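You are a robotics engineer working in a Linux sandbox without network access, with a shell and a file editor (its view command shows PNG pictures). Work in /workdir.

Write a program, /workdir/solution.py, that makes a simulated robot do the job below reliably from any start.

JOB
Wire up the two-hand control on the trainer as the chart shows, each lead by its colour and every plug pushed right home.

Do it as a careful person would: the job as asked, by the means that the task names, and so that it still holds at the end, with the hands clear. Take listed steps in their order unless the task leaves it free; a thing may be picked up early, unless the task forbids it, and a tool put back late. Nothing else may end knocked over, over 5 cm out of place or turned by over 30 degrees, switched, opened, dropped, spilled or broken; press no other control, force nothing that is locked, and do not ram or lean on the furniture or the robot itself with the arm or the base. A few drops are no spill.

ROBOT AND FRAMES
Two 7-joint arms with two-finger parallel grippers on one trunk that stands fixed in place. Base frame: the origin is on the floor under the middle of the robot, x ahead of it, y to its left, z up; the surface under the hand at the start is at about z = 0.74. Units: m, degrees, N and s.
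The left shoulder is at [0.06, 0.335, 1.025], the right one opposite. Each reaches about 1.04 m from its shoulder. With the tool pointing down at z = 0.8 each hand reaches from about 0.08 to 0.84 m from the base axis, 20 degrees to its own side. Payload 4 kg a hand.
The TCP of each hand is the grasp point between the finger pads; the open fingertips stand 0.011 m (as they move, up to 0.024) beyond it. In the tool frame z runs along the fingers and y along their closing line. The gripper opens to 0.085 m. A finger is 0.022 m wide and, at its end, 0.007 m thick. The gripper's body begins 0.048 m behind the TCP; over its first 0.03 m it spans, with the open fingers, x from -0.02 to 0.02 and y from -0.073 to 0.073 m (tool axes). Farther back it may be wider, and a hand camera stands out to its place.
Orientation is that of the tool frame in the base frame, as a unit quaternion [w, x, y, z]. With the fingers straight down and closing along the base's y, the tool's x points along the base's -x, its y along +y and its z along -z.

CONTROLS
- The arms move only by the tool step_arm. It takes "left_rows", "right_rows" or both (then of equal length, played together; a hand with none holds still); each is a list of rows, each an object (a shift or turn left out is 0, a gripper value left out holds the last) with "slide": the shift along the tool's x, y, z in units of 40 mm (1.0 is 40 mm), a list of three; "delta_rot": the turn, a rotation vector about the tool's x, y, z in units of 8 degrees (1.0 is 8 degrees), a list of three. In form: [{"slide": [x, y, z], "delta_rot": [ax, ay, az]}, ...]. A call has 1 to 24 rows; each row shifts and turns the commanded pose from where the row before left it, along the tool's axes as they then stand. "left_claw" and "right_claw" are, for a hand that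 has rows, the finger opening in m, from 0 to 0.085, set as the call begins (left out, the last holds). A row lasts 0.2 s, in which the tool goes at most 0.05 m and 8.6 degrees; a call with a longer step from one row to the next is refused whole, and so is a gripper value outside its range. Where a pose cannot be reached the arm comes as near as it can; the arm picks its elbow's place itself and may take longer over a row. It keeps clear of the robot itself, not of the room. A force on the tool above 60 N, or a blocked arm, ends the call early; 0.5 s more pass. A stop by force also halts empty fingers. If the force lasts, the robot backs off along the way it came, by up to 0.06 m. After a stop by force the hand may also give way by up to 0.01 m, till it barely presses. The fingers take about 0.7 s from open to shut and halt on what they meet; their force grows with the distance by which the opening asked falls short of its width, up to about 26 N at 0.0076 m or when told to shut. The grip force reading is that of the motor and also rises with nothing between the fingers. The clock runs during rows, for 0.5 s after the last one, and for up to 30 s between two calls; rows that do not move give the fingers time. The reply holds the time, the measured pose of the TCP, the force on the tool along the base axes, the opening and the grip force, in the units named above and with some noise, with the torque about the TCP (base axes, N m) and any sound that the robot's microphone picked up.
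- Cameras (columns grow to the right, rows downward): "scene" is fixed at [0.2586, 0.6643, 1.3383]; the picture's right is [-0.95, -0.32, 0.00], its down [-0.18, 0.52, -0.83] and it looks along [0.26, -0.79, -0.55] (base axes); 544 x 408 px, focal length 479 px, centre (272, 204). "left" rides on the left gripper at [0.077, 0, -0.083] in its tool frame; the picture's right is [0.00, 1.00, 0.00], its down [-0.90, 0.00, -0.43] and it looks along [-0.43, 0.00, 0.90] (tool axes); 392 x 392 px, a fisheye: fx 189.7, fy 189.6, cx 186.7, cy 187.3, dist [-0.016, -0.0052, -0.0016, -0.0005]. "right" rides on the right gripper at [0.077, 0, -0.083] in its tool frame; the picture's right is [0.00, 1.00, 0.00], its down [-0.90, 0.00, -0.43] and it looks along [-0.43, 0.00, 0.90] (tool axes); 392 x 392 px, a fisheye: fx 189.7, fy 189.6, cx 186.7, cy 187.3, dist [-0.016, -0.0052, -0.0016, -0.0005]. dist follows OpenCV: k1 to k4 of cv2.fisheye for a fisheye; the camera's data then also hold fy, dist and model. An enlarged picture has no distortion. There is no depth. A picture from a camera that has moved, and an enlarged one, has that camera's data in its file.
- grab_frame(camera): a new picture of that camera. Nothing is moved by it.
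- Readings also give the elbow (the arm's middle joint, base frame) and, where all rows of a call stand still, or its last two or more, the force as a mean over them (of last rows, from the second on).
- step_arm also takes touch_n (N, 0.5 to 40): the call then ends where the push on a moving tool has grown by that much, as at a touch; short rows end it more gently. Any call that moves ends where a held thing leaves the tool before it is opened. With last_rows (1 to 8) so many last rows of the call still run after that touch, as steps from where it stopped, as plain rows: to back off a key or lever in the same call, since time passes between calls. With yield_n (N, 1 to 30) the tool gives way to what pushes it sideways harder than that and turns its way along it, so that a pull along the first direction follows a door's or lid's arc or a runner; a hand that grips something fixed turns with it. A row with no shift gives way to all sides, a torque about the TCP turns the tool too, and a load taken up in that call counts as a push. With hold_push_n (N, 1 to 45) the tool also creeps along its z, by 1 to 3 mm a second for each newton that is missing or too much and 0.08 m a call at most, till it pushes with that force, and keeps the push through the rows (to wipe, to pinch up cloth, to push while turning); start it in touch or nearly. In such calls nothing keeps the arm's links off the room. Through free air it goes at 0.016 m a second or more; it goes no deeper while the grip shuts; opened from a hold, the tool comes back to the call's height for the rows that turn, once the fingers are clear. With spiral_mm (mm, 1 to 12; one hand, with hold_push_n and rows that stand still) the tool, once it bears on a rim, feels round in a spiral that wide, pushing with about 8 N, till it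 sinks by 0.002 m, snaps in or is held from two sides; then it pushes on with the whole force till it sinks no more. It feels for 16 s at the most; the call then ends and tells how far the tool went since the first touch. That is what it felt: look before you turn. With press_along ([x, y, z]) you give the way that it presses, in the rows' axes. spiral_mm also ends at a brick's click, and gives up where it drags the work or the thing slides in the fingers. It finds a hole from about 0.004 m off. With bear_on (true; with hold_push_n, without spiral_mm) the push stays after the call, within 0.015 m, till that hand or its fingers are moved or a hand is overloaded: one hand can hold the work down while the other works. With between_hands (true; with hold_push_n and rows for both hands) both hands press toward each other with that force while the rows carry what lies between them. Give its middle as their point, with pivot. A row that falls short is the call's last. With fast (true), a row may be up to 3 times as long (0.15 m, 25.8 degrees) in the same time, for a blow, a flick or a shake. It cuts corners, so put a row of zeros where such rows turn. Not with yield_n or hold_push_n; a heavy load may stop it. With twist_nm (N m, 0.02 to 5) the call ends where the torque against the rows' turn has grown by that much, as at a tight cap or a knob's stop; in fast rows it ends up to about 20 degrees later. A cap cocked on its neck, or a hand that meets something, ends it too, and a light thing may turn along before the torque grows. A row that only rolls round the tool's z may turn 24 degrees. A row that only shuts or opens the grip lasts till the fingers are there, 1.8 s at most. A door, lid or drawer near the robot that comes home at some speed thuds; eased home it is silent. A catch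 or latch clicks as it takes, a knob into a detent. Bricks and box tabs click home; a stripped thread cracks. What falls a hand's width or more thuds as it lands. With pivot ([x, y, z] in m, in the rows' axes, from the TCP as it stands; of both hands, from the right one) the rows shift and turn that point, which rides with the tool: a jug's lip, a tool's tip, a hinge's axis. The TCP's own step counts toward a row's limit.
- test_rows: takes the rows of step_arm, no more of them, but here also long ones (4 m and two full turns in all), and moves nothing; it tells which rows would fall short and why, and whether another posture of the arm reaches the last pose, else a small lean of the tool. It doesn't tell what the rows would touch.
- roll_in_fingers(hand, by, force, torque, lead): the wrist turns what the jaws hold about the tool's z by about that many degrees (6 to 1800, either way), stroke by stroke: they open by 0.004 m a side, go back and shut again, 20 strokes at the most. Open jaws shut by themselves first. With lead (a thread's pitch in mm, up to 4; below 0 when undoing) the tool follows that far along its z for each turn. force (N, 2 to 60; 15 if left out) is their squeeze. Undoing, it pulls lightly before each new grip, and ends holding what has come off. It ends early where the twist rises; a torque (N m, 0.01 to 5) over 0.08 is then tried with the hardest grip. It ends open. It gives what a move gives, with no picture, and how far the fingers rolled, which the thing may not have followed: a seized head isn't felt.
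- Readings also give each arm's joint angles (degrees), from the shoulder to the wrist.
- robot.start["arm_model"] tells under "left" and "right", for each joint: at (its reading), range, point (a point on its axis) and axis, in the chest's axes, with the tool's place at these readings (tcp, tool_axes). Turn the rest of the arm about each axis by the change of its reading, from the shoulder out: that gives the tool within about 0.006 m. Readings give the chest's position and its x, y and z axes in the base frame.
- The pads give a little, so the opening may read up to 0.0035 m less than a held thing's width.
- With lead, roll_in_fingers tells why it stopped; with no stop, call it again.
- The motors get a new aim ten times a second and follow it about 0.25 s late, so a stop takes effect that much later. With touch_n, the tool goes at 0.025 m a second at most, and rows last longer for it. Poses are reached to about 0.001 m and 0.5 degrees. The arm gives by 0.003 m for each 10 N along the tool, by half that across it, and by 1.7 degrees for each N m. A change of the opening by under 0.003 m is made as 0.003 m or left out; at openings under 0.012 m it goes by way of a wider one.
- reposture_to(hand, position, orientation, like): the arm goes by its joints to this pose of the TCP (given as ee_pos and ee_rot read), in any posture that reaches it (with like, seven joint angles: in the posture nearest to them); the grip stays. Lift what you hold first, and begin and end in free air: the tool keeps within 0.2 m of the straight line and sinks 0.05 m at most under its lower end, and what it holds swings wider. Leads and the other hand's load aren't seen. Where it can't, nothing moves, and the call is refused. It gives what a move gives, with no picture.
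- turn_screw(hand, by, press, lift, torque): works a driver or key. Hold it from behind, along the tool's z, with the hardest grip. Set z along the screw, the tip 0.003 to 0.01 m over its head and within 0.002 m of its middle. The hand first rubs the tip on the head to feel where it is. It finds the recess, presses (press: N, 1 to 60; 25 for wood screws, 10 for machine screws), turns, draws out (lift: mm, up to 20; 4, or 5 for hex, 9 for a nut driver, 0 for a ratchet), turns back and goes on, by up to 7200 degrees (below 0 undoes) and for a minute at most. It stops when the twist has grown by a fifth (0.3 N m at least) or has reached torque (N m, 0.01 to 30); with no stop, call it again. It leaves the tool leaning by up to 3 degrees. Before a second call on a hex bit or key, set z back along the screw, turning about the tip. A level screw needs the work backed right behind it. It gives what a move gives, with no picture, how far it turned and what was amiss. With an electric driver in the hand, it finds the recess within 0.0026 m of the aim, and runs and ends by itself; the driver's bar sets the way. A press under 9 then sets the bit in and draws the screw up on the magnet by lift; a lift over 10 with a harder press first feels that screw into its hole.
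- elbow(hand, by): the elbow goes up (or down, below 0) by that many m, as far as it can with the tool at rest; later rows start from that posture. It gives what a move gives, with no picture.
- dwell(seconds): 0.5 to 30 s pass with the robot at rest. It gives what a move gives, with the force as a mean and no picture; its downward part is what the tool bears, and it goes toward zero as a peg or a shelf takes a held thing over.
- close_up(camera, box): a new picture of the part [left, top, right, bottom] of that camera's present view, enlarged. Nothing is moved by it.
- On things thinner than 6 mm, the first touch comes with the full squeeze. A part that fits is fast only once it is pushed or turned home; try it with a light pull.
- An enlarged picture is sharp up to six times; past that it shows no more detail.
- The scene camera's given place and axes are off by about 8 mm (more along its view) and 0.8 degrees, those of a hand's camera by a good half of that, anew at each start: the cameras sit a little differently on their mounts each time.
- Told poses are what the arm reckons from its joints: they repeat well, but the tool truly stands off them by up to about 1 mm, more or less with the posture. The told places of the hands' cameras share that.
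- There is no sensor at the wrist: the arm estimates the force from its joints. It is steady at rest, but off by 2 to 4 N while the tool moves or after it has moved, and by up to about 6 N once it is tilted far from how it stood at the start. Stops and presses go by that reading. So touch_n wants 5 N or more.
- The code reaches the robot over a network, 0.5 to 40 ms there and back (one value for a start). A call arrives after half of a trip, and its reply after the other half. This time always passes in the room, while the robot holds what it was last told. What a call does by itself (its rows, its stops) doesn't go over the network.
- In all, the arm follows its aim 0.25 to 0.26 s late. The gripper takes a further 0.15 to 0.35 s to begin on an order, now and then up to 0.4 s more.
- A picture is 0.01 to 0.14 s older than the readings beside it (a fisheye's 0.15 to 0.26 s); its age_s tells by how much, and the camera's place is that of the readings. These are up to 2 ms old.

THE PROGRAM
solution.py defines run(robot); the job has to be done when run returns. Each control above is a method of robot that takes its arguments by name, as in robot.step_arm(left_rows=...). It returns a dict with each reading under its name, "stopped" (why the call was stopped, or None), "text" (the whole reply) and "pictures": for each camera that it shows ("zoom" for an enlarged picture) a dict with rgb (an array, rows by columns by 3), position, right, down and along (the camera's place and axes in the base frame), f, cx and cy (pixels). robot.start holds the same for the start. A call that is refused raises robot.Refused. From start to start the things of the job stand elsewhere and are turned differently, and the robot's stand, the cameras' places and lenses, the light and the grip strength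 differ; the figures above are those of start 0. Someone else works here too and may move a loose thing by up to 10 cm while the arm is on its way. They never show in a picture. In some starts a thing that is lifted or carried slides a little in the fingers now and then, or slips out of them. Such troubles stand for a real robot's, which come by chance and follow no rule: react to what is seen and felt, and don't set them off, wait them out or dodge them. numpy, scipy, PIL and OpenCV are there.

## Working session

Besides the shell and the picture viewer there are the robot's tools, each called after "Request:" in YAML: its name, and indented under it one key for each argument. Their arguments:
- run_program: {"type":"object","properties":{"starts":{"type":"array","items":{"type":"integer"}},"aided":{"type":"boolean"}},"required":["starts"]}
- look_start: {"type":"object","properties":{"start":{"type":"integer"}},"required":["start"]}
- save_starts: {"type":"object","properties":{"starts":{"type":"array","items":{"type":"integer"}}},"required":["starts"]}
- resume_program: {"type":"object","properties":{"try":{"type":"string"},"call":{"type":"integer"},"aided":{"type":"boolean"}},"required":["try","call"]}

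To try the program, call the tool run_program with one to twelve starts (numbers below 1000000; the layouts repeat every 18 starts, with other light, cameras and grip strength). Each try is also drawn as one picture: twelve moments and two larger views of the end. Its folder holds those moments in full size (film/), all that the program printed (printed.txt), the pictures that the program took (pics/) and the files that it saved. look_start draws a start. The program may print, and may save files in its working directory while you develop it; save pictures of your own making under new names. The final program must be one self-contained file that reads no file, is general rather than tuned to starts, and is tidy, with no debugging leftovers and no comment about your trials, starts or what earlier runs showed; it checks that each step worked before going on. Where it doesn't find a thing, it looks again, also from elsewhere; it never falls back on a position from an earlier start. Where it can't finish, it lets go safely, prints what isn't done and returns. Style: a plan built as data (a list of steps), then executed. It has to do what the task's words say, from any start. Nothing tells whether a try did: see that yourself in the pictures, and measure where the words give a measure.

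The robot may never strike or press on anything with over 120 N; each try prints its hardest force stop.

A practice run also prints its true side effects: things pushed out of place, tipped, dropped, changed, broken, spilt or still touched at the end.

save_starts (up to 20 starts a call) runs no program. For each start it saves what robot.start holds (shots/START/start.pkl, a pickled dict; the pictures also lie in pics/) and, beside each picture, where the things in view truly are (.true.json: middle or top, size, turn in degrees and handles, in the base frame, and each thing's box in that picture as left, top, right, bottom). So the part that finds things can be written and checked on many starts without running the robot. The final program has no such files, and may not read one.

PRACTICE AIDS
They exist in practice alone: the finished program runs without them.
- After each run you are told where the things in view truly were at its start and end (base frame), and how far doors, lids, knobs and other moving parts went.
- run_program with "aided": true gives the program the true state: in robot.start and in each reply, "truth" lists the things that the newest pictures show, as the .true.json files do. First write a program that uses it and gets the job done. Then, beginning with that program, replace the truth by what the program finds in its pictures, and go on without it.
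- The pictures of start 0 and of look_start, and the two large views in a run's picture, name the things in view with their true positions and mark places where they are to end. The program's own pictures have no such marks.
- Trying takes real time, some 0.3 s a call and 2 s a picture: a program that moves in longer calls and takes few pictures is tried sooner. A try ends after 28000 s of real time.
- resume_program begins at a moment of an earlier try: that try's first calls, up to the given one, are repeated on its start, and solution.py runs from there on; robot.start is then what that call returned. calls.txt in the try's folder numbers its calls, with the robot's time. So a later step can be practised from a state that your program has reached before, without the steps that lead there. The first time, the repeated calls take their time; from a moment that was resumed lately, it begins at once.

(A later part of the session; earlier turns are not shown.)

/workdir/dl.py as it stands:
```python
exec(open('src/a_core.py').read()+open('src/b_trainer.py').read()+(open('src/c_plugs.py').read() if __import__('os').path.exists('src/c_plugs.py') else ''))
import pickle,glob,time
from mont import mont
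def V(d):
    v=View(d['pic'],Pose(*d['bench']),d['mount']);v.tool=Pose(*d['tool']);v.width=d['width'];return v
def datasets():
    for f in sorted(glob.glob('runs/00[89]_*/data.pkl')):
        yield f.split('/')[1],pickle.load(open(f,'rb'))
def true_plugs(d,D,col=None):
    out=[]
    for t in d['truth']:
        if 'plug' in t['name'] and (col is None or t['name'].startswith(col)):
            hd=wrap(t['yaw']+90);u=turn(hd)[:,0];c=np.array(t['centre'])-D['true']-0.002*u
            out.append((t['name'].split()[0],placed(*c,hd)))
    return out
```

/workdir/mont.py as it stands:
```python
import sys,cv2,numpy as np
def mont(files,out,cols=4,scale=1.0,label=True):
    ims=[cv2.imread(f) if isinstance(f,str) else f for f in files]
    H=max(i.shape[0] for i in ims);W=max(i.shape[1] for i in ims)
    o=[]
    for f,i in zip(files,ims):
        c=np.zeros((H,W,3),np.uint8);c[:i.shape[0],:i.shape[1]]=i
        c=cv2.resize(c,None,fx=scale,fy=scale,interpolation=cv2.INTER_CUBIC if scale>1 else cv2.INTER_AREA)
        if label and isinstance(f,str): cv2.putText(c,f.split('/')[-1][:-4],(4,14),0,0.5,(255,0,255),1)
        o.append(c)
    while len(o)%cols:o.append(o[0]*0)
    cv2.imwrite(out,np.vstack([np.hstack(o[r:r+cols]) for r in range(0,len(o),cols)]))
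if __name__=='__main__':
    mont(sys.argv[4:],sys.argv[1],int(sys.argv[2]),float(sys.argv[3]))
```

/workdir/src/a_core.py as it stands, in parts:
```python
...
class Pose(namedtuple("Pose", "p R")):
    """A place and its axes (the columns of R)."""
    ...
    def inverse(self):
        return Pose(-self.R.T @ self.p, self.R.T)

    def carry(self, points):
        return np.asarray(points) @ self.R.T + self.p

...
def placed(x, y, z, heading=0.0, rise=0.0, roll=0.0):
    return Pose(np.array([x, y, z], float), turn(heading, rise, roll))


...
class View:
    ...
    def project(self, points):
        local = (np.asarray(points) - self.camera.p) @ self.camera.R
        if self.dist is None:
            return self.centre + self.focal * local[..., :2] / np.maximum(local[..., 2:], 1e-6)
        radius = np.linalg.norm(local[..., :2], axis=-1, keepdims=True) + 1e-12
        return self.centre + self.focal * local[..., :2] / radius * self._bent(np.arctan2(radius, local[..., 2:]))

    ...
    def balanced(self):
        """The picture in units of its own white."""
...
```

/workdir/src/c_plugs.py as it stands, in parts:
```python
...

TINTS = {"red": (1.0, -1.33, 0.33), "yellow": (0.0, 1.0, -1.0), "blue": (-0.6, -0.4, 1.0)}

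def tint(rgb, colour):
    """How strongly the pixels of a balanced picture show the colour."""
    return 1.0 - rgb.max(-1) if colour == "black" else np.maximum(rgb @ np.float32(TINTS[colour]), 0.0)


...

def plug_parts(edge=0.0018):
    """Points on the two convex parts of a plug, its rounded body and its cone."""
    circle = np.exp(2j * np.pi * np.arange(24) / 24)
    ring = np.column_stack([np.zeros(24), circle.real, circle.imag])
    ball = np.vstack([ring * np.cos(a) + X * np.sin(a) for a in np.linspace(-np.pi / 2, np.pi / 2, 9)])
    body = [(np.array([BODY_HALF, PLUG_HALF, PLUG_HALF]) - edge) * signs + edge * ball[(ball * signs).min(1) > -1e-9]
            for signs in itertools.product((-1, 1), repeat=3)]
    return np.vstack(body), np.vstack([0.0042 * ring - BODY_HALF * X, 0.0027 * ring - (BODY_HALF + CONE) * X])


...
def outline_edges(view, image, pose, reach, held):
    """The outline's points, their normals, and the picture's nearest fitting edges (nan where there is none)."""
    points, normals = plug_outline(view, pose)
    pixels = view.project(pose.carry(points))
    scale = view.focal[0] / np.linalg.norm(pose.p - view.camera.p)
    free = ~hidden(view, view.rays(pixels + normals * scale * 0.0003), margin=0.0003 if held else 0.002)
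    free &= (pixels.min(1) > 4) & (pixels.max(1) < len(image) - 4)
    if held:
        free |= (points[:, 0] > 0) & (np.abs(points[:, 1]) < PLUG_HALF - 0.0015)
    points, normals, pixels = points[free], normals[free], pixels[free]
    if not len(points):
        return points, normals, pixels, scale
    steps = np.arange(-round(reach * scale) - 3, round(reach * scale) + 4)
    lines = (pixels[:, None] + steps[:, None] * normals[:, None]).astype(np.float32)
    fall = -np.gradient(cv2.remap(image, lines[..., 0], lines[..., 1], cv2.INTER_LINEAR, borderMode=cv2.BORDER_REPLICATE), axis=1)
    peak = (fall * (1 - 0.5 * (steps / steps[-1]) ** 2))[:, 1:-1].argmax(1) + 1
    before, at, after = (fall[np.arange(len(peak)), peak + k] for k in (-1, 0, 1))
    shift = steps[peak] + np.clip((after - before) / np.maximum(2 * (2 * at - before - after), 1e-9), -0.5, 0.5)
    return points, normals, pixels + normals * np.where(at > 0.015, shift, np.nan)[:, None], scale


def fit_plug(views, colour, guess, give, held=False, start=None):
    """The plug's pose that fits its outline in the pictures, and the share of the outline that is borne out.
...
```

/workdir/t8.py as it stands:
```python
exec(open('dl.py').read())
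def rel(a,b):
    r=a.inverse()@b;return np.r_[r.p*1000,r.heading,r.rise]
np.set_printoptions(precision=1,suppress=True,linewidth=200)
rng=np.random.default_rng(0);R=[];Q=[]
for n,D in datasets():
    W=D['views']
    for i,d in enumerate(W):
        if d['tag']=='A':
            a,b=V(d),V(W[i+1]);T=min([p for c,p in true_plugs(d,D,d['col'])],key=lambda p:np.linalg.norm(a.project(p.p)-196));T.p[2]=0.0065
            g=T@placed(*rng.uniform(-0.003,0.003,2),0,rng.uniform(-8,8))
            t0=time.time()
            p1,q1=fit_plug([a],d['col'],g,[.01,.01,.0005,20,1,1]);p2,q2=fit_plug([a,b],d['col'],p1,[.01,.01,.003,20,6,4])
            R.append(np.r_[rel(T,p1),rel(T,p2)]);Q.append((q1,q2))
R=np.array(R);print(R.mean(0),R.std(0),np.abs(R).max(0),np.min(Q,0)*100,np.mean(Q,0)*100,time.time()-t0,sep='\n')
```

```bash
cd /workdir && cat >> dl.py <<'E'
def rel(a,b):
    r=a.inverse()@b;return np.r_[r.p*1000,r.heading,r.rise]
np.set_printoptions(precision=1,suppress=True,linewidth=200)
def overlay(v,col,P,held=False,s=2,crop=None,txt=''):
    im=cv2.resize(np.clip(255*(v.rgb[...,::-1]/255.)**0.7,0,255).astype(np.uint8),None,fx=s,fy=s,interpolation=cv2.INTER_CUBIC)
    image=cv2.GaussianBlur(tint(v.balanced(),col),(0,0),1.0)
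    pts,nr,e,sc=outline_edges(v,image,P,0.001,held)
    for q in v.project(P.carry(pts)):cv2.circle(im,tuple(np.round(((q+.5)*s-.5)*16).astype(int)),16,(0,255,0),-1,cv2.LINE_AA,4)
    for q in e:
        if np.isfinite(q[0]):cv2.circle(im,tuple(np.round(((q+.5)*s-.5)*16).astype(int)),12,(255,0,255),-1,cv2.LINE_AA,4)
    if crop:im=im[:,crop[0]*s:crop[1]*s].copy()
    cv2.putText(im,txt,(4,14),0,0.5,(255,0,255),1)
    return im
E
cat > t9.py <<'E'
exec(open('dl.py').read())
D=pickle.load(open('runs/009_start7/data.pkl','rb'));W=D['views'];ims=[]
for i,d in enumerate(W):
    if d['tag']=='A' and d['col'] in('red','black'):
        a,b=V(d),V(W[i+1]);T=min([p for c,p in true_plugs(d,D,d['col'])],key=lambda p:np.linalg.norm(a.project(p.p)-196));T.p[2]=0.0065
        for v in (a,b):
            p,q=fit_plug([v],d['col'],T,[.01,.01,.0001,20,.1,.1]);print(rel(T,p),q);ims.append(overlay(v,d['col'],p,s=3,crop=(140,260))[180:1080])
        g=W[i+4];v=V(g);p,q=fit_plug([v],d['col'],v.tool@Pose(*g['inhand']),[.01,.002,.0001,3,.1,.1],held=True);ims.append(overlay(v,d['col'],p,True,s=3,crop=(140,260))[60:960])
mont(ims,'v/m.png',6,1.0)
E
python3 t9.py
```

```text
[ 0.8  0.4 -0.   0.3  0. ] 0.9508196721311475
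[ 1.1  0.9 -0.   0.3 -0. ] 0.9137931034482759
[ 1.2  0.  -0.  -0.3  0. ] 0.9672131147540983
[ 1.7  0.4 -0.  -0.3 -0. ] 0.9914529914529915
```

View /workdir/v/m.png

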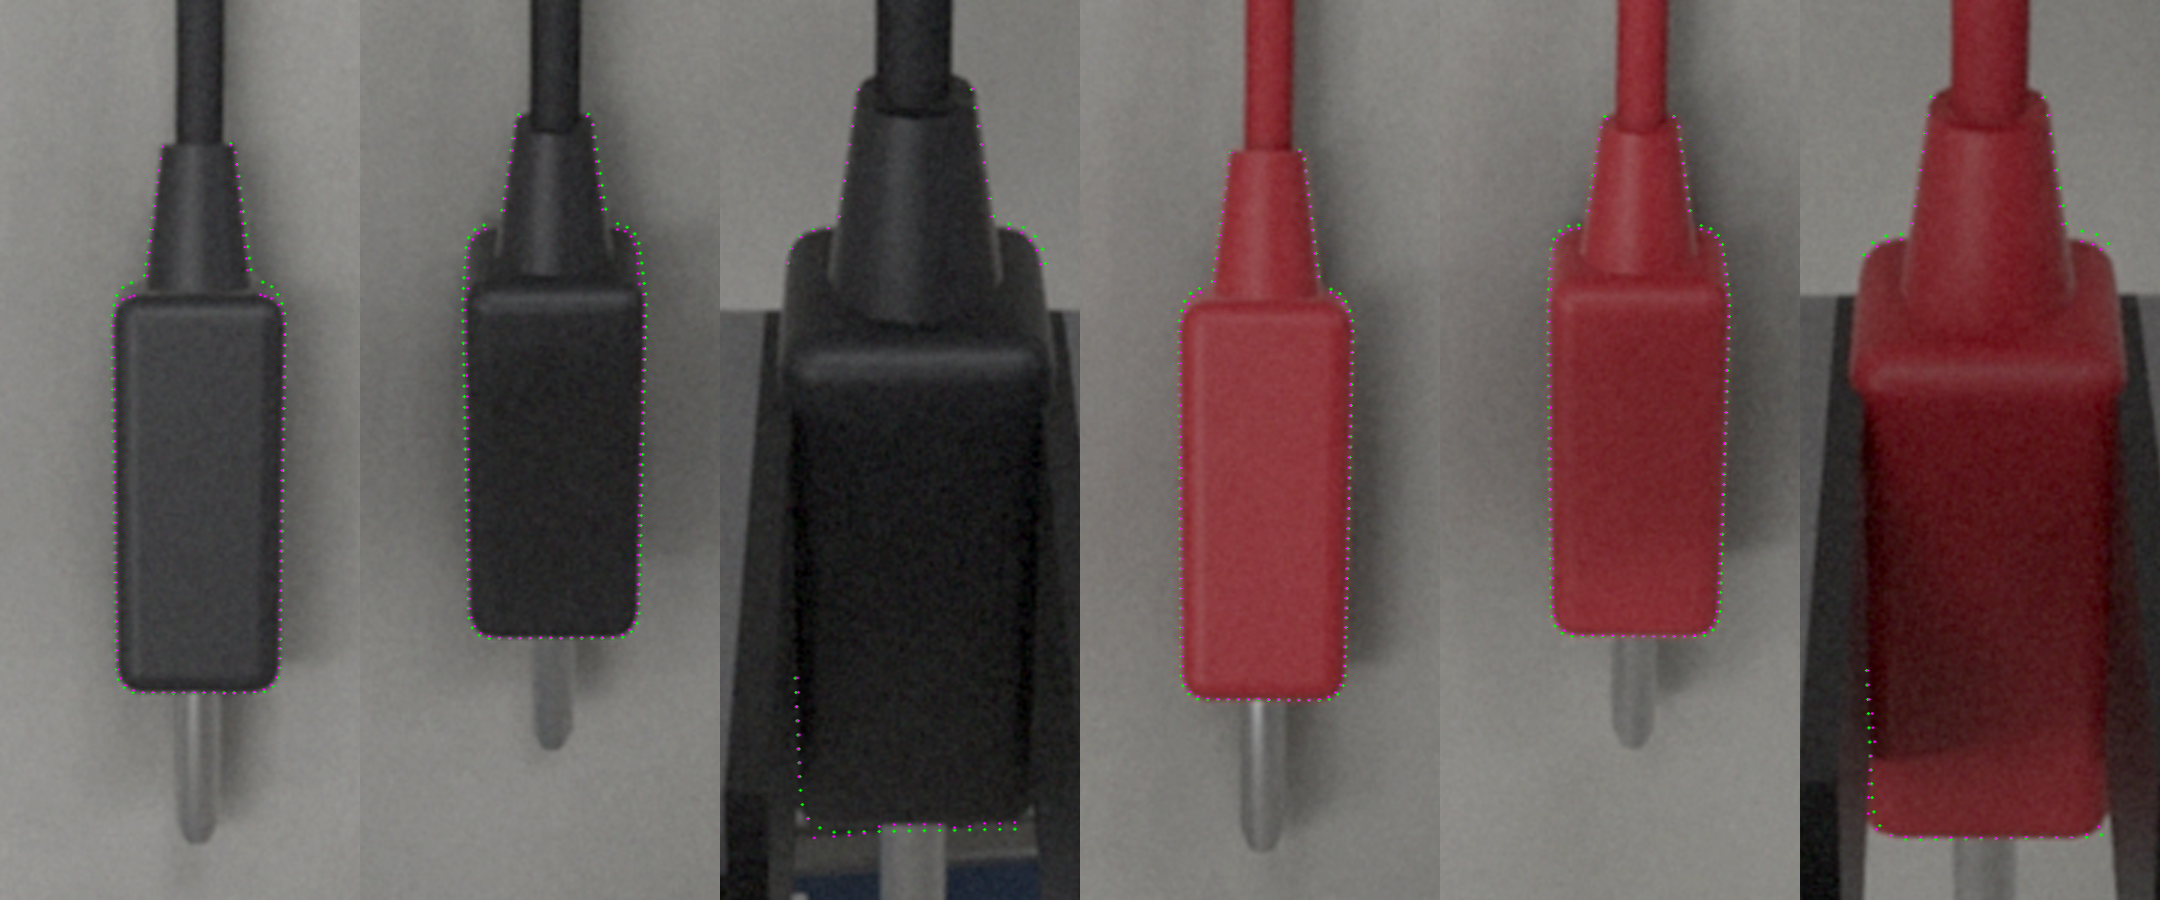

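```bash
cd /workdir && cat > t10.py <<'E'
exec(open('dl.py').read())
def parts(L,Wd,edge,r1,r2,cl):
    circle = np.exp(2j * np.pi * np.arange(24) / 24)
    ring = np.column_stack([np.zeros(24), circle.real, circle.imag])
    ball = np.vstack([ring * np.cos(a) + X * np.sin(a) for a in np.linspace(-np.pi / 2, np.pi / 2, 9)])
    body = [(np.array([L, Wd, Wd]) - edge) * signs + edge * ball[(ball * signs).min(1) > -1e-9] for signs in itertools.product((-1, 1), repeat=3)]
    return np.vstack(body), np.vstack([r1 * ring - L * X, r2 * ring - (L + cl) * X])
items=[]
for n,D in datasets():
    W=D['views']
    for i,d in enumerate(W):
        if d['tag']=='A' and d['col']!='black':
            a=V(d);T=min([p for c,p in true_plugs(d,D,d['col'])],key=lambda p:np.linalg.norm(a.project(p.p)-196));T.p[2]=0.0065
            for v,held in ((a,False),(V(W[i+1]),False),(V(W[i+3]),True)):
                p,q=fit_plug([v],d['col'],T,[.01,.01,.0001,20,.1,.1],held)
                im=cv2.GaussianBlur(tint(v.balanced(),d['col']),(0,0),1.0)
                pts,nr,e,sc=outline_edges(v,im,p,0.0012,held)
                ok=np.isfinite(e[:,0]);items.append((v,p,e[ok],sc))
def sd(poly,pts):
    a=poly;b=np.roll(poly,-1,0);d=b-a;t=np.clip(((pts[:,None]-a)*d).sum(-1)/((d*d).sum(-1)+1e-12),0,1)
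    r=pts[:,None]-a-t[...,None]*d;dist=np.linalg.norm(r,axis=-1).min(1)
    cr=d[:,0]*(pts[:,None]-a)[...,1]-d[:,1]*(pts[:,None]-a)[...,0]
    return np.where((cr>=0).all(1)|(cr<=0).all(1),-dist,dist)
def res1(P,it,x):
    v,p,e,sc=it;pp=p@placed(x[0]/1000,x[1]/1000,0,x[2]);o=[]
    for part in P:
        f=v.project(pp.carry(part));o.append(sd(f[cv2.convexHull(f.astype(np.float32),returnPoints=False).ravel()],e))
    return np.minimum(*o)/sc*1000
dims=np.array([14.7,6.5,1.8,4.2,2.7,10.3,0.0]);xs=np.zeros((len(items),3))
for it in range(5):
    H=np.zeros((7,7));g=np.zeros(7);tot=[]
    Ps=[parts(*(dims[:6]+0.02*np.eye(7)[k][:6])/1000) for k in range(6)];P0=parts(*dims[:6]/1000)
    for j,I in enumerate(items):
        for _ in range(2):
            r=res1(P0,I,xs[j]);Jx=np.column_stack([(res1(P0,I,xs[j]+0.02*u)-r)/0.02 for u in np.eye(3)]);r=r-dims[6]*1000/I[3];w=1/(1+(r/0.1)**2)
            dx=-np.linalg.solve(Jx.T*w@Jx+1e-3*np.eye(3),Jx.T@(w*r));xs[j]+=dx
        r0=res1(P0,I,xs[j]);r=r0-dims[6]*1000/I[3]
        Jd=np.column_stack([(res1(P,I,xs[j])-r0)/0.02 for P in Ps]+[-np.ones(len(r))*1000/I[3]])
        Jd-=Jx@np.linalg.solve(Jx.T*w@Jx+1e-3*np.eye(3),Jx.T*w@Jd)
        H+=Jd.T*w@Jd;g+=Jd.T@(w*r);tot.append(np.median(abs(r)))
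    dims-=np.linalg.solve(H+1e-3*np.eye(7),g);print(dims.round(3).tolist(),np.mean(tot))
E
python3 t10.py
```

```text
[14.983, 6.54, 2.038, 4.207, 2.81, 10.043, -0.49] 0.07991105748117287
[15.046, 6.55, 2.106, 4.204, 2.829, 9.972, -0.554] 0.03442598080529454
[15.069, 6.555, 2.133, 4.203, 2.835, 9.944, -0.575] 0.03363426566222604
[15.08, 6.558, 2.147, 4.203, 2.838, 9.932, -0.588] 0.0329841362013916
[15.083, 6.559, 2.152, 4.203, 2.839, 9.926, -0.592] 0.032968609659976375
```

```bash
cd /workdir && python3 - <<'E'
s=open('src/c_plugs.py').read()
s=s.replace("edge=0.0018","edge=0.002").replace("0.0027 * ring","0.0028 * ring")
s=s.replace("shift = steps[peak] + np.clip","shift = steps[peak] + EDGE_BIAS + np.clip")
s=s.replace('''TINTS = {''','''EDGE_BIAS = 0.45  # pixels by which an edge shows inside its true place
TINTS = {''')
open('src/c_plugs.py','w').write(s)
E
python3 t8.py
cat > t11.py <<'E'
exec(open('dl.py').read())
from collections import defaultdict
A=defaultdict(list)
for n,D in datasets():
    W=D['views'];base=None;line={}
    for i,d in enumerate(W):
        if d['tag'] in 'GHS':
            v=V(d);g=v.tool@Pose(*d['inhand'])
            p,q=fit_plug([v],d['col'],g,[.005,.003,.005,2,8,2],True)
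            r=rel(g,p)[[0,1,2,4]]
            if d['tag']=='G':base=r;A['G',d['col']=='black'].append(np.r_[r,q*10])
            else:
                A[d['tag']+'-G',d['col']=='black'].append(np.r_[r-base,q*10])
                if np.abs(r-base).max()>2.5:print(n,i,d['tag'],d['col'],base,r,round(q,2))
for k in sorted(A):
    a=np.array(A[k]);print(k,len(a),'med',np.median(a,0),'mad',1.5*np.median(abs(a-np.median(a,0)),0),'min',a.min(0),'max',a.max(0))
E
python3 t11.py
```

```text
[ 0.5  0.2  0.  -0.1  0.1  0.5  0.3  0.1 -0.   1.1]
[0.9 0.5 0.2 0.3 0.1 0.9 0.5 0.6 0.4 1.6]
[3.1 1.4 0.3 0.6 0.4 3.  1.3 1.5 0.8 6.4]
[95.9 42.5]
[99.  89.8]
0.1888895034790039
008_start1 18 S blue [ 0.7  1.   1.  -1.9] [ 2.1  1.  -1.7  3.1] 0.88
009_start10 11 H black [ 0.9 -1.  -1.4  3.1] [ 0.5 -0.9 -0.3  0.1] 0.96
009_start10 13 H black [ 1.  -0.6 -1.4  2.8] [-0.1 -0.5  0.4  0. ] 0.96
009_start12 13 H black [ 2.7 -0.2 -1.7  3.1] [ 2.2 -0.1 -0.2 -0.2] 0.98
009_start12 14 S black [ 2.7 -0.2 -1.7  3.1] [ 2.2 -0.4 -1.   0.4] 1.0
009_start12 20 S red [ 2.4 -0.   0.8 -0.5] [2.5 0.2 0.4 2.5] 1.0
009_start13 11 H black [ 1.5  0.8 -2.2  3.5] [ 0.5  0.7 -0.3  0.1] 0.91
009_start13 22 H red [ 3.1  0.8 -3.3  6.8] [ 1.4  0.5 -0.3  0.3] 0.96
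009_start2 13 H black [ 1.3 -1.4 -1.5  3.1] [ 0.2 -1.  -0.  -0.2] 1.0
009_start5 8 H black [ 2.4  0.8 -2.   3.3] [ 0.5  1.  -0.2  0.2] 0.84
009_start5 11 H black [ 1.6  1.  -1.8  2.5] [ 0.2  1.4  0.3 -0.1] 0.85
009_start5 14 S black [ 2.3  1.7 -2.5  3.6] [ 1.1  1.4 -0.1  0.9] 0.84
009_start5 35 S yellow [ 2.6  1.3 -0.4  0.6] [ 3.4  1.5 -2.2 -2. ] 1.0
009_start6 11 H black [ 1.5 -0.5 -2.1  3.1] [ 0.1  0.1  0.1 -0.7] 0.98
009_start6 13 H black [ 1.2  0.3 -1.7  3.5] [ 0.1  0.5 -0.   0.2] 1.0
009_start6 14 S black [ 1.2  0.3 -1.7  3.5] [ 1.1  0.4 -0.5  0.8] 0.98
009_start7 11 H black [ 2.   0.6 -1.5  2.7] [ 0.2  0.3  0.1 -0.1] 1.0
009_start9 34 H yellow [ 3.1 -0.3 -0.1  0.3] [ 4.6  0.  -1.7  3.2] 0.85
('G', False) 78 med [ 0.2  0.4  0.2 -0.1 10. ] mad [0.8 0.7 0.5 0.8 0. ] min [-3.  -1.8 -3.3 -1.9  7.1] max [ 3.2  1.6  1.6  6.8 10. ]
('G', True) 30 med [ 1.6  0.1 -1.4  2.   9.8] mad [0.5 0.8 0.4 1.1 0.4] min [ 0.9 -1.4 -2.5  0.8  8.9] max [ 3.3  1.7 -0.7  3.6 10. ]
('H-G', False) 78 med [ 0.2  0.1 -0.3  0.3 10. ] mad [0.3 0.3 0.4 0.5 0. ] min [-1.7 -0.7 -1.6 -6.5  8.1] max [ 1.5  0.7  2.9  2.9 10. ]
('H-G', True) 30 med [-1.1  0.1  1.6 -2.2  9.6] mad [0.4 0.2 0.4 0.9 0.6] min [-1.9 -0.6  0.7 -3.9  8.4] max [-0.4  0.6  2.2 -1.  10. ]
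('S-G', False) 52 med [ 0.1 -0.  -0.3  0.2 10. ] mad [0.5 0.3 0.5 0.6 0. ] min [-1.4 -0.9 -2.7 -2.6  6.9] max [ 1.5  0.7  1.4  5.  10. ]
('S-G', True) 20 med [-0.7  0.   1.  -1.4  9.8] mad [0.3 0.4 0.4 0.8 0.3] min [-1.7 -0.6  0.4 -2.8  8.2] max [ 0.   0.5  2.4 -0.4 10. ]
```

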